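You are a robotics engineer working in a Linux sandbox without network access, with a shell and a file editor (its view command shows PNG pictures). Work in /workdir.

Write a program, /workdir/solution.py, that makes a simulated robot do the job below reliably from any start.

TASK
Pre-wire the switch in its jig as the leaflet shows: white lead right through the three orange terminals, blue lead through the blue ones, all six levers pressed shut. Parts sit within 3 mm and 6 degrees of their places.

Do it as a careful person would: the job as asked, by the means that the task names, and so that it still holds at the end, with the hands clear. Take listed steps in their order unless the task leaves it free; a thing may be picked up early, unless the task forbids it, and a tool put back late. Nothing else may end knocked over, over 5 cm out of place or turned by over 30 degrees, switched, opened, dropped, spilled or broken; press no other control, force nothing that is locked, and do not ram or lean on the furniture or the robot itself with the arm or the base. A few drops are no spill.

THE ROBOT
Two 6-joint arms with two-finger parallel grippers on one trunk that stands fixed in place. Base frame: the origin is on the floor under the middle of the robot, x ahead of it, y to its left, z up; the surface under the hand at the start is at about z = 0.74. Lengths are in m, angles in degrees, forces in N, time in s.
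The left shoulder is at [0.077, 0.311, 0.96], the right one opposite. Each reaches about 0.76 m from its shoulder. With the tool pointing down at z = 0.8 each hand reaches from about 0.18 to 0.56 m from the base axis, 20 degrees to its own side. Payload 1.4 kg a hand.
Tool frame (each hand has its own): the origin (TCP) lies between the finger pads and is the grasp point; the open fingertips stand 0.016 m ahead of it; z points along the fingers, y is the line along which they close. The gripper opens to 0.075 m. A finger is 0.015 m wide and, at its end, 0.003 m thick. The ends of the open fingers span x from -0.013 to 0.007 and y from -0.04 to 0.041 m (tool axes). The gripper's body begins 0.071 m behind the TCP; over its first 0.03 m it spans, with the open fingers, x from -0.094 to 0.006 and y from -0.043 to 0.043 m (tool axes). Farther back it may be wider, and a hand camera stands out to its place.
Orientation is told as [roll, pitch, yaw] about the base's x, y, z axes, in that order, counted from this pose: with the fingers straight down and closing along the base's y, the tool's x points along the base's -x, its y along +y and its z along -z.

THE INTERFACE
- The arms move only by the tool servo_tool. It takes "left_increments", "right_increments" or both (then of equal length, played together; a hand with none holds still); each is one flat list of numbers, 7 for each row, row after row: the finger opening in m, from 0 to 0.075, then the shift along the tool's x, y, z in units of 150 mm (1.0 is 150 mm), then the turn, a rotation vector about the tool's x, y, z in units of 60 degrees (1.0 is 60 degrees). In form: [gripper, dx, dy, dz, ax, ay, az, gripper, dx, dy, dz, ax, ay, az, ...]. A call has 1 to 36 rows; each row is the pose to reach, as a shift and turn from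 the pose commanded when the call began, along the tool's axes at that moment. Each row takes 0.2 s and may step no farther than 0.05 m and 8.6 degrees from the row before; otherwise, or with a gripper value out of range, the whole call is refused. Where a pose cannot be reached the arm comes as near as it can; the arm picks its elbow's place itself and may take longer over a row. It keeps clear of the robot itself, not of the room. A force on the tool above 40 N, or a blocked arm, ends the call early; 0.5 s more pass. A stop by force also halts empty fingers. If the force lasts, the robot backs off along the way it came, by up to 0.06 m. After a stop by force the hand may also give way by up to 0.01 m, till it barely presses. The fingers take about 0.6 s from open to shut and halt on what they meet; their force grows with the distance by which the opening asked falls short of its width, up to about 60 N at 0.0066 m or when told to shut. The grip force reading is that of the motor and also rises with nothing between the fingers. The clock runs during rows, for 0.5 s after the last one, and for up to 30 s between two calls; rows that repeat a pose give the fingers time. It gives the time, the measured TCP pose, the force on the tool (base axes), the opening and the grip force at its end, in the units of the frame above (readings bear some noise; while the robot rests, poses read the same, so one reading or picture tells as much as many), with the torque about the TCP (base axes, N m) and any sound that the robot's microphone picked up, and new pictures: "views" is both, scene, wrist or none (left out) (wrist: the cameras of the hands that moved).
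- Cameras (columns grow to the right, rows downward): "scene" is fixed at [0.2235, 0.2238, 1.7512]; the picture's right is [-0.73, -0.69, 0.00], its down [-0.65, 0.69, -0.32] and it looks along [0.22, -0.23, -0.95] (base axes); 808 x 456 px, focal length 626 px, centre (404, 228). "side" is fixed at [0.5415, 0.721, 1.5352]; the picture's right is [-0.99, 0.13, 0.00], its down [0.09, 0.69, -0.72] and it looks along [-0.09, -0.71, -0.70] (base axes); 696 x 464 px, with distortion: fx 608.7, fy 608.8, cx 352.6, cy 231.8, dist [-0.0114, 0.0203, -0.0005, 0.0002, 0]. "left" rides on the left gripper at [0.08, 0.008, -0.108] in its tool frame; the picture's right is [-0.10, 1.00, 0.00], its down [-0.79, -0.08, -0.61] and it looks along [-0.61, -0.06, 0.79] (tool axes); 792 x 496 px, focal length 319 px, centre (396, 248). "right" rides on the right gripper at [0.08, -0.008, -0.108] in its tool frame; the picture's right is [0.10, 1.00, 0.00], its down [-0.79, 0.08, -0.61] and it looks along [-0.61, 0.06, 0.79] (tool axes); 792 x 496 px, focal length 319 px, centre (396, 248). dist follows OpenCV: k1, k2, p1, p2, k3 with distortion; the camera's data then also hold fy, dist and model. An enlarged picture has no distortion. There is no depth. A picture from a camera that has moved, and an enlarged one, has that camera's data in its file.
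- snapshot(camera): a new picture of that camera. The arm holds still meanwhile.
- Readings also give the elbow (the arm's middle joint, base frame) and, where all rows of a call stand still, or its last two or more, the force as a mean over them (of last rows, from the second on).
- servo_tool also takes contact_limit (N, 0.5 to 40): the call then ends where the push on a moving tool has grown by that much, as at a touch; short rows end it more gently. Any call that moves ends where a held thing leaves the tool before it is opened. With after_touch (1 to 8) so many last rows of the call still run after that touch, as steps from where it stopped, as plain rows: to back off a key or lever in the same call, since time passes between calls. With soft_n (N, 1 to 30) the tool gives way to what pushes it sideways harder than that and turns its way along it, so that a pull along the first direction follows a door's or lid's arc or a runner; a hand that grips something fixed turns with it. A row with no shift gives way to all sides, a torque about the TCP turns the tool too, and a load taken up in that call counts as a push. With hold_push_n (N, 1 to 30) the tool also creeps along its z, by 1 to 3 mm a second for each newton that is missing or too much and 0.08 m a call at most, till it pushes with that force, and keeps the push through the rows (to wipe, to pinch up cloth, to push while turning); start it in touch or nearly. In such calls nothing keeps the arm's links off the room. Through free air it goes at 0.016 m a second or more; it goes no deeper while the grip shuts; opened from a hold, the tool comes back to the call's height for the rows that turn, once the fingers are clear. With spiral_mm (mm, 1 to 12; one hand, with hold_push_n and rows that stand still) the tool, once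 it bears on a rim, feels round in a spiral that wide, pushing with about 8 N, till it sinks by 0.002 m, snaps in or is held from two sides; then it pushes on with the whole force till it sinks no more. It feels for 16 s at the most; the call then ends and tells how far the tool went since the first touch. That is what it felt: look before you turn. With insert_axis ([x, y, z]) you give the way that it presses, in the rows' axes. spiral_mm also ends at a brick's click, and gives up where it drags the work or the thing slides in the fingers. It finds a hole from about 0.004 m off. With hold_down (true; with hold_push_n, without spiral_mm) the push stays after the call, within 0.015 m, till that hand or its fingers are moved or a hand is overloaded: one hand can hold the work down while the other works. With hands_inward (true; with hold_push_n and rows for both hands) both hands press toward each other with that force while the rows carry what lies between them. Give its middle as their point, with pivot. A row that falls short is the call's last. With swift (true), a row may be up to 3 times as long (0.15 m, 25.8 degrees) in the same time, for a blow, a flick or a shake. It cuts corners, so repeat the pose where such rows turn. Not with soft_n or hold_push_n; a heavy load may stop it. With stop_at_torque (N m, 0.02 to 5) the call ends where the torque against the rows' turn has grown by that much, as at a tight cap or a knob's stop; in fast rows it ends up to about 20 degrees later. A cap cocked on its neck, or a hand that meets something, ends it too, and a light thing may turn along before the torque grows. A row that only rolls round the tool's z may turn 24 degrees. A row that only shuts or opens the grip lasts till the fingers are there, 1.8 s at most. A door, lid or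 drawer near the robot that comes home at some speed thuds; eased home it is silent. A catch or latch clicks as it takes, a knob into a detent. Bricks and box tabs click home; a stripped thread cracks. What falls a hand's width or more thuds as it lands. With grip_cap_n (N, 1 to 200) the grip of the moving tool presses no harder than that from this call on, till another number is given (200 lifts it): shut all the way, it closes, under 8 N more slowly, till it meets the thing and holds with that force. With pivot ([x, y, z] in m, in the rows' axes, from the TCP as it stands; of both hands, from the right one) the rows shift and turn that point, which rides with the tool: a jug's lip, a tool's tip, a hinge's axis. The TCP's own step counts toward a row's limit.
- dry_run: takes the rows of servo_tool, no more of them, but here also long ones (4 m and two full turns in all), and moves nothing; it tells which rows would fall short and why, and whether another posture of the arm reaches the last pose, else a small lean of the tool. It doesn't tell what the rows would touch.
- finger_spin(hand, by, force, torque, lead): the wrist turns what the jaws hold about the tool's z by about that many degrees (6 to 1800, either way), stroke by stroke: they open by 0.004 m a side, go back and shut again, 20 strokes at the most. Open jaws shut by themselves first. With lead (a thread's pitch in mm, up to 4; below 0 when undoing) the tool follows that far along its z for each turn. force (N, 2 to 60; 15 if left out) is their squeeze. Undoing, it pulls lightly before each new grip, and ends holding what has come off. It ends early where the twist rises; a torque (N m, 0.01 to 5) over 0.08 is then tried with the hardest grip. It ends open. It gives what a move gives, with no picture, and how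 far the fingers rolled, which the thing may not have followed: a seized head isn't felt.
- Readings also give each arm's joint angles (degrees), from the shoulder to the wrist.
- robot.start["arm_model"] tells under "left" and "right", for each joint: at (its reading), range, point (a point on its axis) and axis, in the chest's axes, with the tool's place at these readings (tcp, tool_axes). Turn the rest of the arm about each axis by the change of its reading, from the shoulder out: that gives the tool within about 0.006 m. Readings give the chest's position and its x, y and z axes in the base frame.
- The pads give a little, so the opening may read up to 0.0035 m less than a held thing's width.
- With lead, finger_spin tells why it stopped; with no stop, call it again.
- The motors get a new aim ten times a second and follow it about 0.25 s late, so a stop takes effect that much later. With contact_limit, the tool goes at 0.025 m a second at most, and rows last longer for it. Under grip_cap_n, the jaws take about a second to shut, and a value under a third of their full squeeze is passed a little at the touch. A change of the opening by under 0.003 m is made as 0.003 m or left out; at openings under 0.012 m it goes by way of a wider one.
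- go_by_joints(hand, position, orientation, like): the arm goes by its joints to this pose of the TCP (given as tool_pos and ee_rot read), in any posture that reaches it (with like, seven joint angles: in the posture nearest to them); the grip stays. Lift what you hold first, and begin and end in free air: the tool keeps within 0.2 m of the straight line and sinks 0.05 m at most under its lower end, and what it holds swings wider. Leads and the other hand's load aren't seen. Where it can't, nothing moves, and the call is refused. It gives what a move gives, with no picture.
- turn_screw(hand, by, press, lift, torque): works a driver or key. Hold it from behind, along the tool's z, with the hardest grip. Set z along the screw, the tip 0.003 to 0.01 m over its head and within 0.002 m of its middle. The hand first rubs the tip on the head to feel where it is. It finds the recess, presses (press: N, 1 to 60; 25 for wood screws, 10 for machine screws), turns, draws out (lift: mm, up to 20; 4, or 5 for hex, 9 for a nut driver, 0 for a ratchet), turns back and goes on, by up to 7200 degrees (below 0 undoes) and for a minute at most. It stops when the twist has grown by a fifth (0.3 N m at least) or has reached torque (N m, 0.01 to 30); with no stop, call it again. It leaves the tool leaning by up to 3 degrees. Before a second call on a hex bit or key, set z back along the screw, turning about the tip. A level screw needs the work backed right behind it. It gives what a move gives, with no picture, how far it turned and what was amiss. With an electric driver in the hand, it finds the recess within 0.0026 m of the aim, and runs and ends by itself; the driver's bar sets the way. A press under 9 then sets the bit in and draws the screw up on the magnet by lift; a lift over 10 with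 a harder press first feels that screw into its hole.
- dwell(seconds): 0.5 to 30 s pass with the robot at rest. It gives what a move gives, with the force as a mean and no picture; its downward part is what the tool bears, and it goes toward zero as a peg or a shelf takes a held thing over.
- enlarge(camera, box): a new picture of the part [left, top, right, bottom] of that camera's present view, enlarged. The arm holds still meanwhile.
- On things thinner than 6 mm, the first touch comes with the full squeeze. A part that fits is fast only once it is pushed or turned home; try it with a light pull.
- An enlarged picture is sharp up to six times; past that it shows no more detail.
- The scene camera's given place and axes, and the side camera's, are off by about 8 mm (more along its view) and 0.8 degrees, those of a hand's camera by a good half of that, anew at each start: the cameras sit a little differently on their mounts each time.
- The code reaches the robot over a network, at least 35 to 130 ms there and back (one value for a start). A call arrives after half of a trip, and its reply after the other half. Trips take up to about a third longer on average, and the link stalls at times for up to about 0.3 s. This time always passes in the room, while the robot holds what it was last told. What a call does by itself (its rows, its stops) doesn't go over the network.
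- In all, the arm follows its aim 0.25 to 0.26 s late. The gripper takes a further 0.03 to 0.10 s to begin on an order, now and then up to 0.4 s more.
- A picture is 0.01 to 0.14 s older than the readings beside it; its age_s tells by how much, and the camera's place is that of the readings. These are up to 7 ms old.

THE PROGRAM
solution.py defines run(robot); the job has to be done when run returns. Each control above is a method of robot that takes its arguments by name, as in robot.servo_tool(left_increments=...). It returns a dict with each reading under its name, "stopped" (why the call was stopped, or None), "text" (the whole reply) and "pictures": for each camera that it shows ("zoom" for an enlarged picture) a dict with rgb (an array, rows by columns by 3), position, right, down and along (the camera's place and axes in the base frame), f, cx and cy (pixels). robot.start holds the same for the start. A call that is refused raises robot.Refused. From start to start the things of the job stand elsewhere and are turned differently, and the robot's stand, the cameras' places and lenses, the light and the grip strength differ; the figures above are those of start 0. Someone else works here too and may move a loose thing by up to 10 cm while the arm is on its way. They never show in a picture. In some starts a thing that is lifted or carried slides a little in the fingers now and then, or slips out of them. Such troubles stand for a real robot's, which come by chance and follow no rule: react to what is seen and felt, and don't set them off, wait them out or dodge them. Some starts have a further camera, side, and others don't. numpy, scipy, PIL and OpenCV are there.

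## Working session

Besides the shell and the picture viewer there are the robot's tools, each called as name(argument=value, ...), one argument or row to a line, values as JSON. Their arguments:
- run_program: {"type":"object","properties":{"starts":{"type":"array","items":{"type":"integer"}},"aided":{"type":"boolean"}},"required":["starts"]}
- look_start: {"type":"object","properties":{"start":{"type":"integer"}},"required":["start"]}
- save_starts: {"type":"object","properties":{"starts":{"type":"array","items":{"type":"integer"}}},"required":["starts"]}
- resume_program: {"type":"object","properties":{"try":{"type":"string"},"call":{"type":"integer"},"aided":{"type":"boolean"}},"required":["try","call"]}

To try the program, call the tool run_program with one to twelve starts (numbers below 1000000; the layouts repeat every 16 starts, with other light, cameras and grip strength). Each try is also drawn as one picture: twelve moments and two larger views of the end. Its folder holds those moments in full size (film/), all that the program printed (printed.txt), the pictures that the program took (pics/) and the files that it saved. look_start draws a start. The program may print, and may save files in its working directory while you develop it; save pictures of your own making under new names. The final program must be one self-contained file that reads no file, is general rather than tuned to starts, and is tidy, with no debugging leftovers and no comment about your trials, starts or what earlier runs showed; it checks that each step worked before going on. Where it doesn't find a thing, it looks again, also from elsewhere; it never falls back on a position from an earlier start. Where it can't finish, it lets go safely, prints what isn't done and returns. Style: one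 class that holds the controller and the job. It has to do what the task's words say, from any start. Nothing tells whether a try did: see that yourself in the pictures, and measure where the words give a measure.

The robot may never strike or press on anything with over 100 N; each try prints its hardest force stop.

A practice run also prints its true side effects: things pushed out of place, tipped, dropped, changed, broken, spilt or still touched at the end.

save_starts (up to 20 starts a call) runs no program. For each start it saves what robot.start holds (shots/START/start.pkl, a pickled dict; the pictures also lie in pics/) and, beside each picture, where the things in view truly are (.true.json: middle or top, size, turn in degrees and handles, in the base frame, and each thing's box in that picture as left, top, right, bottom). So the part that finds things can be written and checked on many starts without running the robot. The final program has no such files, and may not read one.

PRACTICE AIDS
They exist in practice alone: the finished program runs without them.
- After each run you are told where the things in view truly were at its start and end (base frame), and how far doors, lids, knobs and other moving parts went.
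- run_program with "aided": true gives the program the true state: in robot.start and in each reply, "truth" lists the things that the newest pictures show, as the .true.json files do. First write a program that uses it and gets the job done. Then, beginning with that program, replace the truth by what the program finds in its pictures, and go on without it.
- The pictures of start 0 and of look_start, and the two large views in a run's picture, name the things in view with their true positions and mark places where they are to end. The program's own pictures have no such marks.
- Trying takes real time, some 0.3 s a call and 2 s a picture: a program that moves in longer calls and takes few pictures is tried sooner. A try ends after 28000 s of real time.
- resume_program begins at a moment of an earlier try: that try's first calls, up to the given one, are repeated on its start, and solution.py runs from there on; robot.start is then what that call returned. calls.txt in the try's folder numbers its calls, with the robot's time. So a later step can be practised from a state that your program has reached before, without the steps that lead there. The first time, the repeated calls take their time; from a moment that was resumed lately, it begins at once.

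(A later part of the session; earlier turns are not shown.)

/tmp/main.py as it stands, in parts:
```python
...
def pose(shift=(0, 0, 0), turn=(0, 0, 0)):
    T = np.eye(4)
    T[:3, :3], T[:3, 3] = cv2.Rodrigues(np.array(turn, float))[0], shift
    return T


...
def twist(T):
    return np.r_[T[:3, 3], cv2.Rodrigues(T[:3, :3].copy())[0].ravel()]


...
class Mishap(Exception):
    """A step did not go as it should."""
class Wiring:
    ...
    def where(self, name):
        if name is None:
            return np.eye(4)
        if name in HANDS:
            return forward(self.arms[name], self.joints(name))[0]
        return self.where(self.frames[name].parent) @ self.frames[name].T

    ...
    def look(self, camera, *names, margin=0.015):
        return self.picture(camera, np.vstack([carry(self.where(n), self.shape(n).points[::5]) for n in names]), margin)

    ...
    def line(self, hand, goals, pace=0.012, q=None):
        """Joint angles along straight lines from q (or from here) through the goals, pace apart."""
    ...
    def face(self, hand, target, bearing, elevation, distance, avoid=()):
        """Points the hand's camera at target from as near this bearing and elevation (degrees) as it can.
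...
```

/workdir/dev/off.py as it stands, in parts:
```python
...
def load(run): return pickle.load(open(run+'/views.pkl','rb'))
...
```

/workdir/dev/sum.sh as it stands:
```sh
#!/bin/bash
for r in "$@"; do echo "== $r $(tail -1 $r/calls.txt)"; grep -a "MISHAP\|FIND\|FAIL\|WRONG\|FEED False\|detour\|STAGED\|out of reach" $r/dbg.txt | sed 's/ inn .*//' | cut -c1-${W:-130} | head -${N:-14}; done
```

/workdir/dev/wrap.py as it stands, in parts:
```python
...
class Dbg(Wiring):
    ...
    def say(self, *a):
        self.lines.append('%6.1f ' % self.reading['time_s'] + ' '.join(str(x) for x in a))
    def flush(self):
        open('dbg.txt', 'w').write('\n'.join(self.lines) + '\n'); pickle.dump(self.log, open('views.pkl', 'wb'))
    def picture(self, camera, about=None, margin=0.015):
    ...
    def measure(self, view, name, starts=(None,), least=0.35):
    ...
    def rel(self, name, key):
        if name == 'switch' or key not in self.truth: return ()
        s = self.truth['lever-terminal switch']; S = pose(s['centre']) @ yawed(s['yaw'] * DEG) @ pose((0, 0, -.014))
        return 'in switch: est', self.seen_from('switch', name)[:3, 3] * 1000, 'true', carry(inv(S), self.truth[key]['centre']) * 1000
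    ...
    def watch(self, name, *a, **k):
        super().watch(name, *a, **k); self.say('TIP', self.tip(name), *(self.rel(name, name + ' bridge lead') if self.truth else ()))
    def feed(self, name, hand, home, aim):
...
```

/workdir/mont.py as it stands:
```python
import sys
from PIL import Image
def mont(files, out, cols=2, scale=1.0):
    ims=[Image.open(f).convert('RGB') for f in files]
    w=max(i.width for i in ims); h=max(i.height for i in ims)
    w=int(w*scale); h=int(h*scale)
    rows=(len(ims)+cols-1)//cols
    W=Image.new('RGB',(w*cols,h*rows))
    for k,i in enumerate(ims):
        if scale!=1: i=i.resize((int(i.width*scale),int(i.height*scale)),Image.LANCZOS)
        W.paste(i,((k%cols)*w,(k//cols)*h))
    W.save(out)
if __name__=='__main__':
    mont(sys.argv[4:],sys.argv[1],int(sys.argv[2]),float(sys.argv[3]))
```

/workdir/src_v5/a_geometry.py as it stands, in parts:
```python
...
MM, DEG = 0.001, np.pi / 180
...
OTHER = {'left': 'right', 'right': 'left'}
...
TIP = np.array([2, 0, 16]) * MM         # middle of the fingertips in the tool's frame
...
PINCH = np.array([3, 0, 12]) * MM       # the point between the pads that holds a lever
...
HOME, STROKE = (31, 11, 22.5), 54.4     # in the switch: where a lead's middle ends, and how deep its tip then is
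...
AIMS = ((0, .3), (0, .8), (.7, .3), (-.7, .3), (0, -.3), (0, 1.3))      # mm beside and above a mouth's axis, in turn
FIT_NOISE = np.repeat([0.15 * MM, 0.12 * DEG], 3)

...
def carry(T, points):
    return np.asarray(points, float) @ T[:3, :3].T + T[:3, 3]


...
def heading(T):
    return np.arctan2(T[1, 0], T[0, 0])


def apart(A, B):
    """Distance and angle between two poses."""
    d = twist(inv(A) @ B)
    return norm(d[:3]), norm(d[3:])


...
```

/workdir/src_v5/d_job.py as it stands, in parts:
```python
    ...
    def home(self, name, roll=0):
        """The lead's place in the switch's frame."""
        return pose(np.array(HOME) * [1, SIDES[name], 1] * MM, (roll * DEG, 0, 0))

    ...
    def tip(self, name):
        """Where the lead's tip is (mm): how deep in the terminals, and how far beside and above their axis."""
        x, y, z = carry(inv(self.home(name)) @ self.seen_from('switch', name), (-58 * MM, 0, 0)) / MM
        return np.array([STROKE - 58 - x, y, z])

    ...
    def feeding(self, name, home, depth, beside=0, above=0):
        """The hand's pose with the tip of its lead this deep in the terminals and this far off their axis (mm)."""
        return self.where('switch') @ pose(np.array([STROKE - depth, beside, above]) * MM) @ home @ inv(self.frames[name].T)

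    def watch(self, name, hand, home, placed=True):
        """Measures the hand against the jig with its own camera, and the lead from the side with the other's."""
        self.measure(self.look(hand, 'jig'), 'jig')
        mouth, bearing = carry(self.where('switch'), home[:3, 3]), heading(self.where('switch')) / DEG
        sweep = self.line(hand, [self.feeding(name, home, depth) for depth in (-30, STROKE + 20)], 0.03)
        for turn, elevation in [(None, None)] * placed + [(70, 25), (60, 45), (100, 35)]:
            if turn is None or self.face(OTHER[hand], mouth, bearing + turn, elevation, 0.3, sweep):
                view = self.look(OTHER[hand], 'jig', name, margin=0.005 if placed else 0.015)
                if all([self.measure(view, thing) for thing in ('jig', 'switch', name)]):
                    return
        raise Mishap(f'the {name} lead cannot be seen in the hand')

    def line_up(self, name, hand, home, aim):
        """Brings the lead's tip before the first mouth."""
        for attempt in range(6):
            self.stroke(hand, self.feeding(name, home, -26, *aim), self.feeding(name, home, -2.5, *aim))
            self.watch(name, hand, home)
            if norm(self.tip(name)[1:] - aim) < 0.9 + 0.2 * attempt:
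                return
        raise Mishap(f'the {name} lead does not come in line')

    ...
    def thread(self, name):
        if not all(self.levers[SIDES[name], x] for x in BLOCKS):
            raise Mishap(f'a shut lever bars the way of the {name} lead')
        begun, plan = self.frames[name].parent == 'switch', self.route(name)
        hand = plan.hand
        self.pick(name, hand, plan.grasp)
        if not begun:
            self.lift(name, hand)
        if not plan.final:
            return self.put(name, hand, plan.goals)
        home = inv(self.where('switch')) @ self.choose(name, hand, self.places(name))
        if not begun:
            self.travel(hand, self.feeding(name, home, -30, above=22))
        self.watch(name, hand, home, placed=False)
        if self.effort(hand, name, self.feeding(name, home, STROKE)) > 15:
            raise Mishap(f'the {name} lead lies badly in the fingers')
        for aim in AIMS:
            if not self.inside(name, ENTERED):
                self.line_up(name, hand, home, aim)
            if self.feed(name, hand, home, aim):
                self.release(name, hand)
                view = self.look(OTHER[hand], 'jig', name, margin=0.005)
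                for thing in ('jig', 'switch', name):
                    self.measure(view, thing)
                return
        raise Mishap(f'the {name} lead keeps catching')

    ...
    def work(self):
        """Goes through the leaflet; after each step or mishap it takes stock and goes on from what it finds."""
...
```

```bash
cd /workdir && cp -r src src_v5 && dev/sum.sh runs/030_*
```

```text
== runs/030_start10 230 381.0 s snapshot
 102.9 FEED False (0, 0.3) from [-2.8   0.26  0.09] to [-7.38  2.01  1.35]
== runs/030_start101 292 483.4 s snapshot
   7.1 FIND rack [0.46 0.   0.74]
  52.4 ROUTE switch left detour 6.1 took 2.0
 115.4 MISHAP stopped in row 13 (right hand): the held thing left the tool; the commanded pose is now the measured one
 122.0 FIND switch [ 0.37 -0.    0.8 ]
== runs/030_start102 333 565.9 s snapshot
  32.7 ROUTE switch left detour 7.5 took 2.9
== runs/030_start103 351 583.8 s snapshot
   6.5 FIND rack [0.46 0.   0.74]
  55.2 ROUTE switch left detour 6.5 took 2.7
 174.1 v53 left camera white FAIL share 0.27 n 37
 176.5 v54 left camera white FAIL share 0.33 n 45
 292.8 ROUTE switch right detour 8.3 took 2.4
== runs/030_start104 247 390.4 s snapshot
 123.4 v40 left camera white FAIL share 0.00 n 0
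 125.4 v41 left camera white FAIL share 0.00 n 0
 130.4 v44 left camera white FAIL share 0.21 n 8
 133.5 v45 left camera white FAIL share 0.00 n 0
 136.2 v46 left camera white FAIL share 0.21 n 8
 139.0 v47 left camera white FAIL share 0.00 n 0
 139.0 MISHAP the white lead cannot be seen in the hand
 271.4 v77 left camera blue FAIL share 0.00 n 0
 273.4 v78 left camera blue FAIL share 0.00 n 0
 278.3 v81 left camera blue FAIL share 0.04 n 2
 281.3 v82 left camera blue FAIL share 0.00 n 0
 284.2 v83 left camera blue FAIL share 0.19 n 10
 286.9 v84 left camera blue FAIL share 0.00 n 0
 286.9 MISHAP the blue lead cannot be seen in the hand
== runs/030_start14 254 398.2 s snapshot
  30.9 ROUTE switch left detour 5.8 took 2.1
== runs/030_start19 258 428.7 s snapshot
  32.9 ROUTE switch left detour 7.1 took 4.5
== runs/030_start6 296 494.3 s snapshot
  32.6 ROUTE switch left detour 7.6 took 4.2
```

```bash
cd /workdir && grep -a -n "STEP\|ROUTE\|PRESS\|DOWN\| ST \|LEVERS\|REPLY\|FEED" runs/030_start103/dbg.txt | sed -n 5,42p | cut -c1-140;  sed -n '/STEP thread/,/MISHAP/p' runs/030_start104/dbg.txt | head -42 | grep -a "left camera\|TIP" | cut -c1-165; python3 mont.py /tmp/m.png 3 0.55 runs/030_start104/v03[68].jpg runs/030_start104/v04[0145].jpg runs/030_start103/v05[345].jpg
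```

```text
29:  88.0 STEP take_stock 
31:  93.6 LEVERS ok scene camera [60, 60, 60, 60, 60, 60] [60.0, 60.0, 60.0, 60.0, 60.0, 60.0]
34:  93.6 STEP seat_switch 
35:  93.6 ROUTE switch right final 1.5 took 0.2
45: 135.9 STEP take_stock 
47: 141.0 LEVERS ok scene camera [60, 60, 60, 60, 60, 60] [60.0, 60.0, 60.0, 60.0, 60.0, 60.0]
50: 141.0 STEP thread ('white',)
51: 141.0 ROUTE white right final 0.7 took 0.1
90: 184.2 FEED True (0, 0.3) from [-2.    0.47  0.59] to [54.78  0.37  0.25]
94: 189.4 STEP take_stock 
96: 199.2 LEVERS ok scene camera [60, 60, 60, 60, 60, 60] [60.0, 60.0, 60.0, 60.0, 60.0, 60.0]
99: 199.2 STEP shut_levers ('white',)
103: 205.8 LEVERS ok right camera [60, 60, 60, 60, 60, 60] [60.0, 60.0, 60.0, 60.0, 60.0, 60.0]
105: 205.8 PRESS (1, 19.5)
108: 227.8 DOWN [18.48 15.86 43.  ] w 9.8
109: 235.0 ST [60, 10, 60, 60, 60, 60] [0.524, -0.05, 0.775] tilt 7
110: 236.3 REPLY ['heard: click']
113: 239.9 LEVERS ok right camera [60, 60, 0, 60, 60, 60] [60.0, 59.8, 0.0, 60.0, 60.0, 60.0]
115: 239.9 PRESS (1, 0)
118: 249.4 DOWN [ 0.4  16.95 41.27] w 9.6
119: 256.6 ST [60, 0, 60, 18, 60, 60] [0.524, -0.051, 0.774] tilt 9
120: 258.1 REPLY ['heard: click']
123: 261.9 LEVERS ok right camera [60, 0, 0, 60, 60, 60] [59.9, 0.2, 0.0, 60.0, 60.0, 60.0]
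125: 261.9 PRESS (1, -19.5)
128: 275.5 DOWN [-20.62  17.18  40.82] w 9.8
129: 282.7 ST [60, 0, 60, 0, 60, 20] [0.518, -0.051, 0.778] tilt 16
130: 284.0 REPLY ['heard: click']
133: 287.7 LEVERS ok right camera [0, 0, 0, 60, 60, 60] [0.0, 0.1, 0.0, 60.0, 60.0, 60.0]
135: 287.7 STEP take_stock 
137: 292.8 LEVERS ok scene camera [0, 0, 0, 60, 60, 60] [0.0, 0.1, 0.0, 60.0, 60.0, 60.0]
140: 292.8 STEP seat_switch 
141: 292.8 ROUTE switch right detour 8.3 took 2.4
151: 330.4 STEP take_stock 
153: 335.0 LEVERS ok scene camera [0, 0, 0, 60, 60, 60] [0.0, 0.0, -0.0, 60.0, 60.0, 60.0]
156: 335.0 STEP seat_switch 
157: 335.0 ROUTE switch right final 1.5 took 0.1
167: 364.2 STEP take_stock 
169: 369.0 LEVERS ok scene camera [0, 0, 0, 60, 60, 60] [0.0, -0.0, -0.0, 60.0, 60.0, 60.0]
 103.3 v28 left camera jig OK share 0.91 n 452 inn [-2.06  2.72 -0.38  0.2   0.58  0.19] sig [4.07 4.37 5.94 0.65 0.55 0.53] chi 1.4
 103.3 v28 left camera switch OK share 0.89 n 310 inn [ 0.42  0.1  -0.43  0.16 -0.07  0.06] sig [1.29 2.01 1.58 0.28 0.27 0.24] chi 1.4
 103.3 v28 left camera white OK share 0.87 n 152 inn [ 0.59  0.08 -1.01 -0.01 -0.02  0.05] sig [12.52  7.27 12.29  0.37  2.04  0.81] chi 0.3
 103.3 TIP [-31.38  -4.62   9.16] in switch: est [116.77   7.02  32.04] true [116.   8.  32.]
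 107.3 v30 left camera jig OK share 0.92 n 455 inn [ 0.26  1.08 -0.74  0.    0.01 -0.01] sig [1.52 2.19 1.87 0.23 0.19 0.21] chi 0.7
 107.3 v30 left camera switch OK share 0.89 n 310 inn [ 0.17 -0.17 -0.07  0.04 -0.05  0.03] sig [1.24 1.94 1.38 0.22 0.2  0.21] chi 1.0
 107.3 v30 left camera white OK share 0.82 n 110 inn [ 0.28  0.41 -0.15  0.   -0.04  0.01] sig [11.08  7.2  12.43  0.31  1.09  0.63] chi 0.4
 107.3 TIP [1.   1.44 7.24] in switch: est [84.4  12.49 29.18] true [84. 13. 29.]
 111.8 v32 left camera jig OK share 0.91 n 450 inn [ 0.21  0.54 -0.88 -0.06  0.05 -0.  ] sig [1.37 2.05 1.66 0.19 0.16 0.17] chi 0.7
 111.8 v32 left camera switch OK share 0.88 n 306 inn [ 0.34 -0.58  0.19  0.06  0.06 -0.11] sig [1.22 1.91 1.36 0.19 0.17 0.19] chi 2.5
 111.8 v32 left camera white OK share 0.76 n 97 inn [ 1.21  0.97 -1.29  0.01 -0.01 -0.  ] sig [11.11  7.11 12.63  0.29  1.06  0.62] chi 0.5
 111.8 TIP [-2.65  1.1   1.41] in switch: est [88.05 12.13 23.89] true [87. 13. 24.]
 116.3 v34 left camera jig OK share 0.91 n 441 inn [ 0.18  0.59 -0.36 -0.06  0.03  0.  ] sig [1.2  1.91 1.44 0.15 0.14 0.15] chi 1.0
 116.3 v34 left camera switch OK share 0.89 n 309 inn [ 0.09 -0.4   0.2   0.05  0.04 -0.06] sig [1.2  1.89 1.33 0.17 0.16 0.18] chi 1.6
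 116.3 v34 left camera white OK share 0.77 n 99 inn [ 2.79  1.91 -3.01  0.01 -0.02 -0.01] sig [11.07  7.02 12.69  0.28  1.06  0.62] chi 0.6
 116.3 TIP [-2.28  0.45  0.32] in switch: est [87.68 11.45 22.91] true [86. 12. 23.]
 118.5 v36 left camera jig OK share 0.91 n 441 inn [ 0.16  0.5  -0.37 -0.07  0.   -0.  ] sig [1.19 1.9  1.42 0.14 0.14 0.14] chi 0.9
 118.5 v36 left camera switch OK share 0.88 n 306 inn [-0.71 -0.47  0.04  0.05 -0.13 -0.04] sig [1.55 1.9  1.35 0.34 0.34 0.34] chi 1.0
 118.5 v36 left camera white OK share 0.79 n 76 inn [ 1.16  0.82 -1.76  0.    0.   -0.06] sig [10.59  7.04 12.67  0.27  1.45  1.17] chi 0.3
 118.5 TIP [9.82 0.1  0.53] in switch: est [75.58 10.99 22.9 ] true [74. 11. 23.]
 121.1 v38 left camera jig OK share 0.91 n 438 inn [ 0.27  0.66 -0.47 -0.01 -0.01 -0.01] sig [1.18 1.88 1.41 0.14 0.13 0.14] chi 0.8
 121.1 v38 left camera switch OK share 0.88 n 305 inn [-0.09  0.37 -0.07 -0.03 -0.    0.11] sig [1.56 1.9  1.36 0.37 0.36 0.39] chi 0.6
 121.1 v38 left camera white OK share 0.79 n 34 inn [-1.07 -0.75  1.08  0.    0.02 -0.05] sig [ 9.79  6.98 12.76  0.26  1.7   1.32] chi 0.3
 121.1 TIP [28.71  0.12  0.41] in switch: est [56.69 10.74 22.89] true [55. 11. 23.]
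 123.4 v40 left camera jig OK share 0.92 n 415 inn [ 0.24  0.66 -0.37 -0.03  0.   -0.  ] sig [1.17 1.87 1.41 0.14 0.13 0.13] chi 1.0
 123.4 v40 left camera switch OK share 0.84 n 259 inn [ 0.25 -0.24 -0.    0.12  0.04  0.06] sig [1.56 1.9  1.36 0.38 0.36 0.4 ] chi 0.7
 123.4 v40 left camera white FAIL share 0.00 n 0 inn [0. 0. 0. 0. 0. 0.] sig [ 9.14  7.02 12.7   0.25  1.96  1.57] chi 0.0
 125.4 v41 left camera jig OK share 0.88 n 400 inn [ 0.26  1.03 -0.1   0.03 -0.04  0.06] sig [1.34 2.   1.64 0.17 0.14 0.16] chi 0.7
 125.4 v41 left camera switch OK share 0.83 n 260 inn [ 0.08 -0.1  -0.06  0.02 -0.02  0.05] sig [1.21 1.89 1.33 0.24 0.21 0.28] chi 0.6
 125.4 v41 left camera white FAIL share 0.00 n 0 inn [0. 0. 0. 0. 0. 0.] sig [ 9.11  7.1  12.64  0.27  1.96  1.57] chi 0.0
 128.1 v42 left camera jig OK share 0.86 n 383 inn [-0.19 -0.72 -0.81 -0.03  0.19 -0.12] sig [2.64 2.73 2.95 0.36 0.3  0.3 ] chi 0.8
```

View /tmp/m.png

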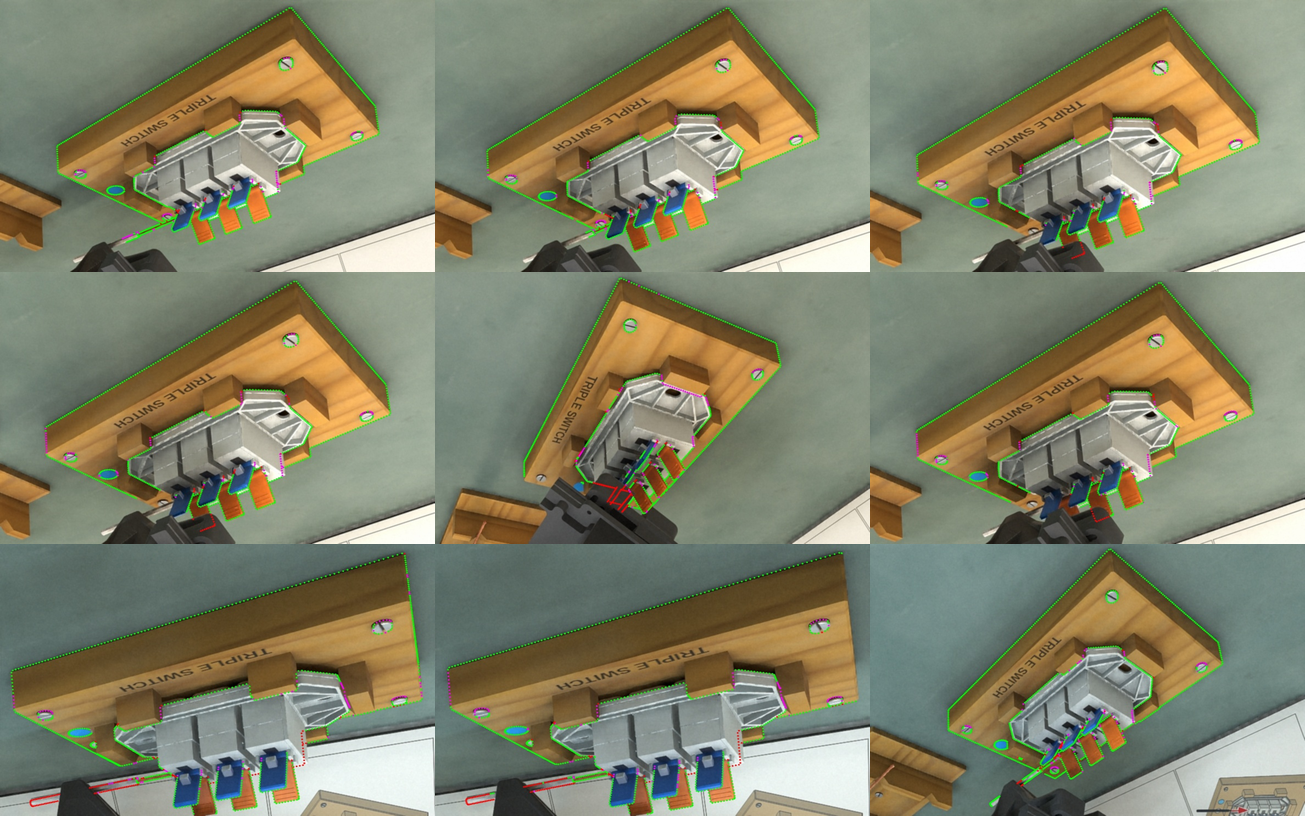

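```bash
cd /workdir && for r in runs/027_* runs/028_* runs/030_*; do grep -a "PLAN\| ST " $r/dbg.txt | awk -v r=${r#runs/} '/PLAN/{p=$3 $4 $5} / ST /{t=$NF; if (t>=4) print r, p, $0}' | cut -c1-120; done; grep -n "27[4-9]\.\|28[0-4]\." runs/030_start103/calls.txt
```

```text
027_start2 ('right',52,40)  191.2 ST [60, 13, 60, 60, 60, 60] [0.475, -0.1, 0.774] tilt 7
028_start10 ('left',58,40)  163.2 ST [60, 19, 60, 60, 60, 60] [0.475, 0.0, 0.773] tilt 6
028_start10 ('left',58,40)  194.1 ST [60, 0, 60, 16, 60, 60] [0.475, 0.001, 0.774] tilt 7
028_start10 ('left',58,40)  216.6 ST [60, 0, 60, 0, 60, 19] [0.476, 0.0, 0.773] tilt 6
028_start11 ('left',14,40)  313.3 ST [31, 0, 60, 0, 60, 0] [0.476, 0.001, 0.775] tilt 11
028_start12 ('right',56,40)  179.8 ST [60, 13, 60, 60, 60, 60] [0.475, -0.05, 0.774] tilt 8
028_start12 ('right',56,40)  201.3 ST [60, 0, 60, 17, 60, 60] [0.475, -0.05, 0.774] tilt 7
028_start12 ('right',56,40)  230.4 ST [60, 0, 60, 0, 60, 12] [0.474, -0.05, 0.774] tilt 8
028_start15 ('left',20,40)  336.4 ST [29, 0, 60, 0, 60, 0] [0.526, 0.0, 0.774] tilt 9
028_start19 ('right',62,36)  192.7 ST [60, 12, 60, 60, 60, 60] [0.525, 0.0, 0.774] tilt 10
028_start19 ('right',20,40)  350.9 ST [0, 0, 0, 0, 6, 60] [0.525, 0.0, 0.773] tilt 4
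028_start4 ('left',60,38)  144.4 ST [60, 17, 60, 60, 60, 60] [0.525, 0.05, 0.773] tilt 4
028_start4 ('left',60,38)  169.6 ST [60, 0, 60, 14, 60, 60] [0.525, 0.051, 0.773] tilt 5
028_start4 ('left',60,38)  194.6 ST [60, 0, 60, 0, 60, 18] [0.525, 0.051, 0.773] tilt 5
028_start4 ('left',16,40)  284.0 ST [28, 0, 60, 0, 60, 0] [0.526, 0.051, 0.774] tilt 8
028_start7 ('right',60,40)  200.3 ST [60, 15, 60, 60, 60, 60] [0.525, -0.05, 0.774] tilt 7
028_start7 ('right',60,40)  243.0 ST [60, 0, 60, 0, 60, 13] [0.525, -0.05, 0.773] tilt 4
030_start10 ('left',58,40)  168.6 ST [60, 13, 60, 60, 60, 60] [0.474, 0.0, 0.774] tilt 8
030_start10 ('left',58,40)  191.4 ST [60, 0, 60, 18, 60, 60] [0.474, 0.001, 0.774] tilt 8
030_start10 ('left',58,40)  214.0 ST [60, 0, 60, 0, 60, 20] [0.475, 0.001, 0.773] tilt 5
030_start101 ('right',58,40)  267.0 ST [60, 14, 60, 60, 60, 60] [0.475, 0.0, 0.773] tilt 5
030_start102 ('left',22,38)  519.2 ST [0, 0, 26, 0, 60, 0] [0.525, 0.0, 0.773] tilt 4
030_start103 ('right',60,40)  235.0 ST [60, 10, 60, 60, 60, 60] [0.524, -0.05, 0.775] tilt 7
030_start103 ('right',60,40)  256.6 ST [60, 0, 60, 18, 60, 60] [0.524, -0.051, 0.774] tilt 9
030_start103 ('right',60,40)  282.7 ST [60, 0, 60, 0, 60, 20] [0.518, -0.051, 0.778] tilt 16
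030_start104 ('left',56,40)  203.3 ST [60, 0, 60, 15, 60, 60] [0.525, 0.1, 0.774] tilt 7
030_start104 ('left',56,40)  228.8 ST [60, 0, 60, 0, 60, 16] [0.525, 0.101, 0.773] tilt 5
030_start14 ('left',58,40)  194.8 ST [60, 8, 60, 60, 60, 60] [0.477, -0.001, 0.776] tilt 11
030_start19 ('right',62,36)  233.3 ST [60, 0, 60, 15, 60, 60] [0.524, -0.001, 0.774] tilt 7
164:164 274.3 s servo_tool
165:165 275.5 s servo_tool
166:166 282.7 s servo_tool
167:167 282.8 s enlarge
168:168 284.0 s servo_tool
```

```bash
cd /workdir && sed -n 126,139p runs/030_start103/dbg.txt | cut -c1-160; python3 - <<'E'
exec(open('/workdir/dev/off.py').read())
L=load('runs/030_start103')
for e in L:
    if e['name']=='switch' and 64<=e['n']<=76:
        T=e['after']['T']; t=e['before']['truth']['lever-terminal switch']
        print(e['n'], e['camera'], twist(inv(T['jig'])@T['switch']@pose((0,0,0)))*U, t['centre'], t['tilt'])
E
```

```text
 271.9 v72 right camera jig OK share 0.86 n 259 inn [-0.23 -0.07 -0.43  0.04  0.05 -0.05] sig [2.29 2.06 2.35 0.33 0.35 0.34] chi 0.6
 271.9 v72 right camera switch OK share 0.53 n 197 inn [ 0.01 -0.06  0.03  0.05  0.05 -0.03] sig [0.33 1.15 0.54 0.23 0.22 0.29] chi 0.3
 275.5 DOWN [-20.62  17.18  40.82] w 9.8
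 282.7 ST [60, 0, 60, 0, 60, 20] [0.518, -0.051, 0.778] tilt 16
 284.0 REPLY ['heard: click']
 287.7 v74 right camera jig OK share 0.89 n 380 inn [-0.51 -0.4  -0.02 -0.04  0.05  0.11] sig [2.85 2.86 3.03 0.45 0.39 0.42] chi 0.3
 287.7 v74 right camera switch OK share 0.86 n 359 inn [ -0.04 -12.7    5.07 -14.32   0.39   2.62] sig [1.04 1.48 1.29 0.3  0.29 1.04] chi 48.5
 287.7 LEVERS ok right camera [0, 0, 0, 60, 60, 60] [0.0, 0.1, 0.0, 60.0, 60.0, 60.0]
 287.7 v74 right camera white OK share 0.94 n 127 inn [-0.04 -0.5   0.54 -0.01 -0.62 -0.19] sig [1.27 1.31 1.29 0.3  0.82 0.66] chi 1.1
 287.7 STEP take_stock 
 292.8 v75 scene camera switch OK share 0.84 n 389 inn [-0.03 -2.03  2.07 -0.14 -0.01 -0.02] sig [0.86 4.1  5.4  0.29 0.25 0.29] chi 1.2
 292.8 LEVERS ok scene camera [0, 0, 0, 60, 60, 60] [0.0, 0.1, 0.0, 60.0, 60.0, 60.0]
 292.8 v76 scene camera white OK share 0.85 n 98 inn [ 0.42 -0.5   1.93 -0.01  0.39  0.66] sig [1.13 3.13 5.85 0.3  0.63 0.61] chi 2.0
 292.8 v77 scene camera blue OK share 0.77 n 191 inn [-2.26 -2.68  7.4  -0.01  0.07  0.03] sig [11.9  14.1  39.01  0.19  0.69  0.29] chi 0.2
65 right camera [-0.55 -0.45 18.31  0.37 -0.02 -0.06] [0.525, -0.049, 0.772] 0
66 right camera [-0.56 -0.45 18.33  0.36  0.03 -0.11] [0.525, -0.049, 0.772] 0
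68 right camera [ 0.5  -0.7  18.33  0.31  0.02 -0.07] [0.524, -0.051, 0.772] 0
69 right camera [ 0.56 -0.58 18.31  0.31 -0.    0.1 ] [0.524, -0.051, 0.772] 0
71 right camera [ 0.54 -0.01 18.33  0.31 -0.01 -0.15] [0.525, -0.051, 0.772] 0
72 right camera [ 0.57  0.04 18.36  0.32 -0.02 -0.03] [0.525, -0.051, 0.772] 0
74 right camera [  0.45 -11.51  21.88 -13.97   0.37   2.58] [0.516, -0.051, 0.776] 15
75 scene camera [  0.62 -12.48  23.   -14.07   0.31   2.6 ] [0.516, -0.051, 0.776] 15
```

```bash
cd /workdir && for r in runs/027_* runs/028_* runs/030_*; do echo -n "$(grep -a -c PRESS $r/dbg.txt) "; done; echo
python3 - <<'E'
def sub(f, a, b):
    s=open(f).read(); assert s.count(a)==1, (f,a,s.count(a)); open(f,'w').write(s.replace(a,b))
D='/workdir/src/d_job.py'
s=open(D).read()
a=s.index("    def watch"); b=s.index("    def line_up")
s=s[:a]+'''    def watch(self, name, hand, home, viewpoints=(None, *VIEWPOINTS)):
        """Measures the hand against the jig with its own camera, and the lead from the side with the other's."""
        self.measure(self.look(hand, 'jig'), 'jig')
        mouth, bearing = carry(self.where('switch'), home[:3, 3]), heading(self.where('switch')) / DEG
        sweep = self.line(hand, [self.feeding(name, home, depth) for depth in (-30, STROKE + 20)], 0.03)
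        for point in viewpoints:
            if point is None or self.face(OTHER[hand], mouth, bearing + point[0], point[1], 0.3, sweep):
                view = self.look(OTHER[hand], 'jig', name, margin=0.01)
                if all([self.measure(view, thing) for thing in ('jig', 'switch', name)]):
                    return True
        return False

'''+s[b:]
open(D,'w').write(s)
sub(D,'''            self.watch(name, hand, home)
            if norm(self.tip(name)[1:] - aim) < 0.9 + 0.2 * attempt:
''','''            if self.watch(name, hand, home) and norm(self.tip(name)[1:] - aim) < 0.9 + 0.2 * attempt:
''')
sub(D,'''                self.watch(name, hand, home)
                if not self.inside''','''                self.watch(name, hand, home, [None] if depth > 30 else [None, *VIEWPOINTS])
                if not self.inside''')
sub(D,'''        self.watch(name, hand, home, placed=False)
''','''        if not (self.watch(name, hand, home, VIEWPOINTS) or begun):
            raise Mishap(f'the {name} lead cannot be seen in the hand')
''')
sub('/workdir/src/a_geometry.py',"FIT_NOISE =","VIEWPOINTS = ((70, 32), (60, 45), (100, 35))    # bearing against the switch and elevation from which a lead is watched\nFIT_NOISE =")
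sub('/workdir/dev/wrap.py',"        super().watch(name, *a, **k); self.say('TIP', self.tip(name), *(self.rel(name, name + ' bridge lead') if self.truth else ()))","        ok = super().watch(name, *a, **k); self.say('TIP', self.tip(name), *(self.rel(name, name + ' bridge lead') if self.truth else ())); return ok")
E
cat > dev/x13.py <<'E'
class X(Dbg):
    def push(self, hand, path, forces, point=TIP):
        self.pushing = True; super().push(hand, path, forces); self.pushing = False
    def command(self, hand, aims):
        if not getattr(self, 'pushing', False): return super().command(hand, aims)
        S = self.where('switch'); T0 = self.where(hand)
        for a, b in zip([0, 5, 9, 13, 17, 21, 24, 27, 29], [5, 9, 13, 17, 21, 24, 27, 29, 40]):
            super().command(hand, aims[a:b]); self.picture(hand, [S[:3, 3]], 0.08); t = self.truth; s = t['lever-terminal switch']
            dz = np.mean([t[k + ' orange terminal lever']['pivot'][2] - t[k + ' blue terminal lever']['pivot'][2] for k in ('first', 'second', 'third')])
            T = self.where(hand)
            self.say('ARC', b, [round(k['now']) for n, k in sorted(t.items()) if 'terminal lever' in n and 1 < k['now'] < 59], 'c', (np.array(s['centre']) - S[:3, 3]) * 1000 - [0, 0, 14], 'tilt', s['tilt'], 'dz %.1f' % (dz * 1000),
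                     'pin', carry(inv(S) @ T, PINCH) * 1000, 'rot %.0f' % (apart(T0, T)[1] / DEG), 'F', np.array(self.reading[hand + '_contact_force']))
def run(robot):
    w = X(robot)
    try: w.work()
    finally: w.flush()
E
./build.sh dev/x13.py
```

```text
6 6 6 3 8 6 6 0 8 5 7 0 6 6 6 6 6 10 7 6 6 6 9 
```

run_program(
  starts=[103,11],
  aided=true,
)

```text
start 103: the program ran to its end; ended at 480 s after 377 calls; force stops 0; side effects: none; picture: runs/031_start103/film.png
truly, at the start (base frame, m): lever-terminal switch middle [0.509, 0.111, 0.754], turned 69.0 degrees; white bridge lead middle [0.502, -0.24, 0.765], turned -90.0 degrees; blue bridge lead middle [0.458, -0.24, 0.765], turned -90.0 degrees; grey bell push module middle [0.47, 0.34, 0.757], turned -90.0 degrees; white socket module middle [0.47, 0.285, 0.757], turned -90.0 degrees; red pigtail middle [0.561, 0.334, 0.788], turned -90.0 degrees; cream switch module middle [0.47, 0.23, 0.757], turned -90.0 degrees; brown pigtail middle [0.562, 0.302, 0.788], turned -90.0 degrees; white pigtail middle [0.562, 0.268, 0.788], turned -90.0 degrees; blue pigtail middle [0.597, 0.333, 0.788], turned -90.0 degrees; white face plate middle [0.49, 0.655, 0.757], turned -90.0 degrees; green pigtail middle [0.597, 0.3, 0.788], turned -90.0 degrees; black pigtail middle [0.598, 0.268, 0.788], turned -90.0 degrees; yellow pigtail middle [0.598, 0.236, 0.788], turned -90.0 degrees; first orange terminal lever middle [0.507, 0.133, 0.776], turned to 60.0 degrees (shut 0.0, open 60.0); second orange terminal lever middle [0.5, 0.114, 0.776], turned to 60.0 degrees (shut 0.0, open 60.0)
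truly, at the end (base frame, m): lever-terminal switch middle [0.525, -0.05, 0.772], turned -89.0 degrees; white bridge lead middle [0.536, -0.081, 0.781], turned -90.0 degrees; blue bridge lead middle [0.514, -0.083, 0.781], turned -90.0 degrees; grey bell push module middle [0.47, 0.34, 0.757], turned -90.0 degrees; white socket module middle [0.47, 0.285, 0.757], turned -90.0 degrees; cream switch module middle [0.47, 0.23, 0.757], turned -90.0 degrees; red pigtail middle [0.561, 0.334, 0.788], turned -90.0 degrees; white face plate middle [0.49, 0.655, 0.757], turned -90.0 degrees; first blue terminal lever middle [0.512, -0.07, 0.787], turned to -0.0 degrees (shut 0.0, open 60.0); brown pigtail middle [0.562, 0.302, 0.788], turned -90.0 degrees; second blue terminal lever middle [0.511, -0.051, 0.787], turned to -0.0 degrees (shut 0.0, open 60.0); first orange terminal lever middle [0.539, -0.07, 0.787], turned to -0.0 degrees (shut 0.0, open 60.0); white pigtail middle [0.562, 0.268, 0.788], turned -90.0 degrees; third blue terminal lever middle [0.511, -0.031, 0.787], turned to 0.0 degrees (shut 0.0, open 60.0); blue pigtail middle [0.597, 0.333, 0.788], turned -90.0 degrees; second orange terminal lever middle [0.539, -0.05, 0.787], turned to -0.0 degrees (shut 0.0, open 60.0)
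truly, parts that move: first orange terminal lever turns from 0 (shut) to 60 (open) degrees: 60 at the start, 0 to 60 on the way, -0 at the end; second orange terminal lever turns from 0 (shut) to 60 (open) degrees: 60 at the start, 0 to 60 on the way, -0 at the end; third blue terminal lever turns from 0 (shut) to 60 (open) degrees: 60 at the start, 0 to 60 on the way, 0 at the end; third orange terminal lever turns from 0 (shut) to 60 (open) degrees: 60 at the start, 0 to 60 on the way, 0 at the end; second blue terminal lever turns from 0 (shut) to 60 (open) degrees: 60 at the start, 0 to 60 on the way, -0 at the end; first blue terminal lever turns from 0 (shut) to 60 (open) degrees: 60 at the start, 0 to 60 on the way, -0 at the end

start 11: the program ran to its end; ended at 396 s after 320 calls; force stops 0; side effects: none; picture: runs/031_start11/film.png
truly, at the start (base frame, m): lever-terminal switch middle [0.395, 0.198, 0.754], turned 13.0 degrees; white bridge lead middle [0.452, -0.19, 0.765], turned -90.0 degrees; blue bridge lead middle [0.408, -0.19, 0.765], turned -90.0 degrees; third blue terminal lever middle [0.378, 0.184, 0.776], turned to 60.0 degrees (shut 0.0, open 60.0); second blue terminal lever middle [0.397, 0.188, 0.776], turned to 60.0 degrees (shut 0.0, open 60.0); third orange terminal lever middle [0.374, 0.203, 0.776], turned to 60.0 degrees (shut 0.0, open 60.0); second orange terminal lever middle [0.393, 0.207, 0.776], turned to 60.0 degrees (shut 0.0, open 60.0); first blue terminal lever middle [0.416, 0.193, 0.776], turned to 60.0 degrees (shut 0.0, open 60.0); first orange terminal lever middle [0.412, 0.211, 0.776], turned to 60.0 degrees (shut 0.0, open 60.0); cream switch module middle [0.42, 0.28, 0.757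], turned -90.0 degrees; white socket module middle [0.42, 0.335, 0.757], turned -90.0 degrees; white pigtail middle [0.512, 0.318, 0.788], turned -90.0 degrees; yellow pigtail middle [0.548, 0.286, 0.788], turned -90.0 degrees; black pigtail middle [0.548, 0.318, 0.788], turned -90.0 degrees; brown pigtail middle [0.512, 0.352, 0.788], turned -90.0 degrees; grey bell push module middle [0.42, 0.39, 0.757], turned -90.0 degrees
truly, at the end (base frame, m): lever-terminal switch middle [0.476, 0.0, 0.772], turned -90.0 degrees; white bridge lead middle [0.486, -0.032, 0.781], turned -91.0 degrees; blue bridge lead middle [0.465, -0.031, 0.781], turned -90.0 degrees; grey bell push module middle [0.42, 0.39, 0.757], turned -90.0 degrees; white socket module middle [0.42, 0.335, 0.757], turned -90.0 degrees; cream switch module middle [0.42, 0.28, 0.757], turned -90.0 degrees; red pigtail middle [0.511, 0.384, 0.788], turned -90.0 degrees; brown pigtail middle [0.512, 0.352, 0.788], turned -90.0 degrees; white pigtail middle [0.512, 0.318, 0.788], turned -90.0 degrees; blue pigtail middle [0.547, 0.383, 0.788], turned -90.0 degrees; green pigtail middle [0.547, 0.35, 0.788], turned -90.0 degrees; black pigtail middle [0.548, 0.318, 0.788], turned -90.0 degrees; white face plate middle [0.44, 0.705, 0.757], turned -90.0 degrees; first blue terminal lever middle [0.462, -0.02, 0.787], turned to 0.0 degrees (shut 0.0, open 60.0); yellow pigtail middle [0.548, 0.286, 0.788], turned -90.0 degrees; second blue terminal lever middle [0.462, 0.0, 0.787], turned to 0.0 degrees (shut 0.0, open 60.0)
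truly, parts that move: third blue terminal lever turns from 0 (shut) to 60 (open) degrees: 60 at the start, 0 to 60 on the way, 0 at the end; second blue terminal lever turns from 0 (shut) to 60 (open) degrees: 60 at the start, 0 to 60 on the way, 0 at the end; third orange terminal lever turns from 0 (shut) to 60 (open) degrees: 60 at the start, 0 to 60 on the way, 0 at the end; second orange terminal lever turns from 0 (shut) to 60 (open) degrees: 60 at the start, 0 to 60 on the way, -0 at the end; first blue terminal lever turns from 0 (shut) to 60 (open) degrees: 60 at the start, 0 to 60 on the way, 0 at the end; first orange terminal lever turns from 0 (shut) to 60 (open) degrees: 60 at the start, 0 to 60 on the way, -0 at the end
```

```bash
cd /workdir && grep -a "ARC\|DOWN" runs/031_start103/dbg.txt | head -40 | cut -c8-130; echo; grep -a "PRESS\|DOWN\|LEVERS" runs/030_start102/dbg.txt | cut -c1-90 | head -24
```

```text
DOWN [18.91 15.97 42.66] w 9.8
ARC 5 [] c [-0.05 -2.07 -0.16] tilt 0 dz 0.0 pin [16.75  4.7  35.36] rot 2 F [ 3.4 -0.6 14.1]
ARC 9 [56] c [-0.05 -2.07 -0.16] tilt 0 dz 0.0 pin [18.36  7.52 37.06] rot 7 F [ 1.4 -0.1 14.6]
ARC 13 [48] c [-0.05 -2.07 -0.16] tilt 0 dz 0.0 pin [18.28  8.66 35.99] rot 15 F [ 3.6  0.1 13.4]
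ARC 17 [40] c [-1.05 -2.07 -0.16] tilt 0 dz 0.0 pin [17.81  9.76 34.82] rot 23 F [ 3.5  0.3 12.7]
ARC 21 [32] c [-1.05 -2.07 -0.16] tilt 0 dz 0.0 pin [18.29 11.16 33.86] rot 31 F [ 3.1  0.1 11.4]
ARC 24 [10] c [-1.05 -2.07 -0.16] tilt 0 dz 0.0 pin [18.01 13.17 28.77] rot 37 F [ 3.3  0.  10.8]
ARC 27 [9] c [-1.05 -2.07 -0.16] tilt 1 dz 0.0 pin [17.21 12.7  28.72] rot 41 F [ 3.3 -0.6 13.1]
ARC 29 [9] c [-1.05 -2.07 -0.16] tilt 1 dz 0.0 pin [17.8  15.17 30.52] rot 41 F [ 0.2 -0.4  4.8]
ARC 40 [10] c [-0.05 -2.07 -0.16] tilt 1 dz 0.0 pin [19.64 18.65 32.52] rot 40 F [-2.  -1.8  0.1]
DOWN [-1.02 15.69 39.79] w 9.6
ARC 5 [] c [-0.16 -1.04 -0.17] tilt 0 dz 0.0 pin [-3.3   5.48 33.23] rot 2 F [ 1.5 -1.3 16.5]
ARC 9 [54] c [-0.16 -1.04 -0.17] tilt 0 dz 0.0 pin [-2.13  8.1  33.54] rot 7 F [ 1.7 -1.1 13.8]
ARC 13 [46] c [-0.16 -1.04 -0.17] tilt 0 dz 0.0 pin [-2.03  8.94 33.05] rot 15 F [ 3.1  0.  11.7]
ARC 17 [38] c [-0.16 -1.04 -0.17] tilt 0 dz 0.0 pin [-2.    9.9  31.89] rot 23 F [ 3.4  0.1 11.9]
ARC 21 [29] c [-0.16 -1.04 -0.17] tilt 0 dz 0.0 pin [-1.83 10.64 30.39] rot 31 F [ 2.8  0.  11.5]
ARC 24 [20] c [ 0.84 -1.04 -0.17] tilt 1 dz 0.0 pin [-1.67 12.38 28.17] rot 37 F [ 3.2 -0.2 11.5]
ARC 27 [19] c [ 0.84 -1.04  0.83] tilt 4 dz -1.0 pin [-2.21 13.45 28.3 ] rot 41 F [ 2.6  0.1 13.4]
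ARC 29 [20] c [ 0.84 -1.04  0.83] tilt 5 dz 0.0 pin [-1.84 15.03 30.21] rot 40 F [ 1.6 -1.3  7.1]
ARC 40 [21] c [-0.16 -2.04  2.83] tilt 6 dz -1.0 pin [-1.25 18.04 33.1 ] rot 40 F [-1.4 -0.8  0. ]
DOWN [-20.74  16.02  40.58] w 9.8
ARC 5 [] c [ 0.06 -0.99 -0.22] tilt 0 dz 0.0 pin [-22.35   4.11  32.53] rot 2 F [ 4.8 -1.2 13.8]
ARC 9 [54] c [ 0.06 -0.99 -0.22] tilt 1 dz 0.0 pin [-21.89   8.4   34.31] rot 7 F [ 1.1 -0.6 13.6]
ARC 13 [45] c [ 0.06 -0.99 -0.22] tilt 0 dz 0.0 pin [-22.3    9.4   33.52] rot 15 F [ 1.8 -0.1 12.9]
ARC 17 [37] c [ 0.06 -0.99 -0.22] tilt 0 dz 0.0 pin [-21.92  10.6   32.37] rot 24 F [ 3.1  1.5 13. ]
ARC 21 [18] c [ 0.06 -0.99 -0.22] tilt 0 dz 0.0 pin [-21.73  12.22  28.49] rot 31 F [ 2.4 -0.1 11. ]
ARC 24 [17] c [ 1.06 -0.99  0.78] tilt 4 dz -1.0 pin [-21.79  14.27  27.99] rot 37 F [ 2.6 -0.4 10.1]
ARC 27 [17] c [ 0.06 -0.99  1.78] tilt 8 dz -1.3 pin [-22.33  13.96  27.42] rot 41 F [ 3.1 -0.2 14.5]
ARC 29 [17] c [ 0.06 -0.99  1.78] tilt 8 dz -1.7 pin [-21.76  16.05  29.33] rot 40 F [-0.2 -0.9  7. ]
ARC 40 [18] c [ 0.06 -0.99  1.78] tilt 9 dz -2.0 pin [-19.92  20.51  31.44] rot 40 F [2.1 1.1 3.7]
DOWN [ 19.8  -11.54  39.02] w 9.8
ARC 5 [] c [ 2.05 -2.42 -0.18] tilt 1 dz 0.0 pin [ 22.39 -11.28  39.61] rot 1 F [-3.7  0.9 14.1]
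ARC 9 [54] c [ 2.05 -2.42 -0.18] tilt 1 dz 0.0 pin [ 20.96 -13.25  40.41] rot 7 F [-1.8  0.1  9.8]
ARC 13 [46] c [ 2.05 -2.42 -0.18] tilt 0 dz 0.0 pin [ 21.13 -15.18  38.76] rot 14 F [-1.5  0.9  9.9]
ARC 17 [37] c [ 2.05 -2.42 -0.18] tilt 0 dz 0.0 pin [ 20.91 -16.83  36.89] rot 22 F [-1.8  1.   8.7]
ARC 21 [30] c [ 2.05 -2.42 -0.18] tilt 1 dz 0.0 pin [ 21.04 -18.92  34.88] rot 30 F [-1.5  0.5  9.2]
ARC 24 [16] c [ 2.05 -2.42 -0.18] tilt 0 dz 0.0 pin [ 20.78 -20.95  30.17] rot 36 F [-4.   0.1 11.2]
ARC 27 [15] c [ 1.05 -2.42 -0.18] tilt 2 dz 0.7 pin [ 21.08 -22.06  29.06] rot 39 F [-4.5 -0.1 14.7]
ARC 29 [15] c [ 1.05 -2.42 -0.18] tilt 2 dz 0.7 pin [ 20.88 -21.08  30.54] rot 39 F [-3.4  0.4  9.4]
ARC 40 [16] c [ 1.05 -2.42 -0.18] tilt 3 dz 1.0 pin [ 19.57 -21.08  32.68] rot 40 F [-2.5 -0.1  4.1]

  32.7 LEVERS ok scene camera [60, 60, 60, 60, 60, 60] [60.0, 60.0, 60.0, 60.0, 60.0, 60.0
  85.5 LEVERS ok scene camera [60, 60, 60, 60, 60, 60] [60.0, 60.0, 60.0, 60.0, 60.0, 60.0
 129.8 LEVERS ok scene camera [60, 60, 60, 60, 60, 60] [60.0, 60.0, 60.0, 60.0, 60.0, 60.0
 182.8 LEVERS ok scene camera [60, 60, 60, 60, 60, 60] [60.0, 60.0, 60.0, 60.0, 60.0, 60.0
 191.8 LEVERS ok left camera [60, 60, 60, 60, 60, 60] [60.0, 60.0, 60.0, 60.0, 60.0, 60.0]
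 191.8 PRESS (1, 19.5)
 229.4 DOWN [20.6  16.42 39.76] w 9.6
 241.6 LEVERS ok left camera [60, 60, 0, 60, 60, 60] [60.0, 60.0, 0.0, 60.0, 60.0, 60.0]
 241.6 PRESS (1, 0)
 250.8 DOWN [ 0.19 16.38 41.82] w 9.6
 262.9 LEVERS ok left camera [60, 0, 0, 60, 60, 60] [60.0, 0.0, 0.0, 60.0, 60.0, 60.0]
 262.9 PRESS (1, -19.5)
 280.3 DOWN [-19.42  16.09  41.48] w 9.6
 292.7 LEVERS ok left camera [0, 0, 0, 60, 60, 60] [0.0, 0.0, 0.0, 60.0, 60.0, 60.0]
 298.9 LEVERS ok scene camera [0, 0, 0, 60, 60, 60] [0.0, 0.0, 0.0, 60.0, 60.0, 60.0]
 355.2 LEVERS ok scene camera [0, 0, 0, 60, 60, 60] [0.0, 0.0, -0.0, 60.0, 60.0, 60.0]
 363.3 LEVERS ok left camera [0, 0, 0, 60, 60, 60] [0.0, 0.0, -0.0, 60.0, 60.0, 60.0]
 363.3 PRESS (-1, 19.5)
 403.1 LEVERS ok left camera [0, 0, 0, 60, 60, 60] [-0.0, 0.0, -0.0, 60.0, 60.0, 60.0]
 403.1 PRESS (-1, 19.5)
 418.9 LEVERS ok left camera [0, 0, 0, 60, 60, 60] [-0.0, -0.0, -0.0, 60.0, 60.0, 60.0]
 418.9 PRESS (-1, 19.5)
 426.8 DOWN [ 18.98 -11.05  39.49] w 9.6
 440.2 LEVERS ok left camera [0, 0, 0, 60, 60, 0] [-0.0, -0.0, -0.0, 60.0, 60.0, 0.1]
```

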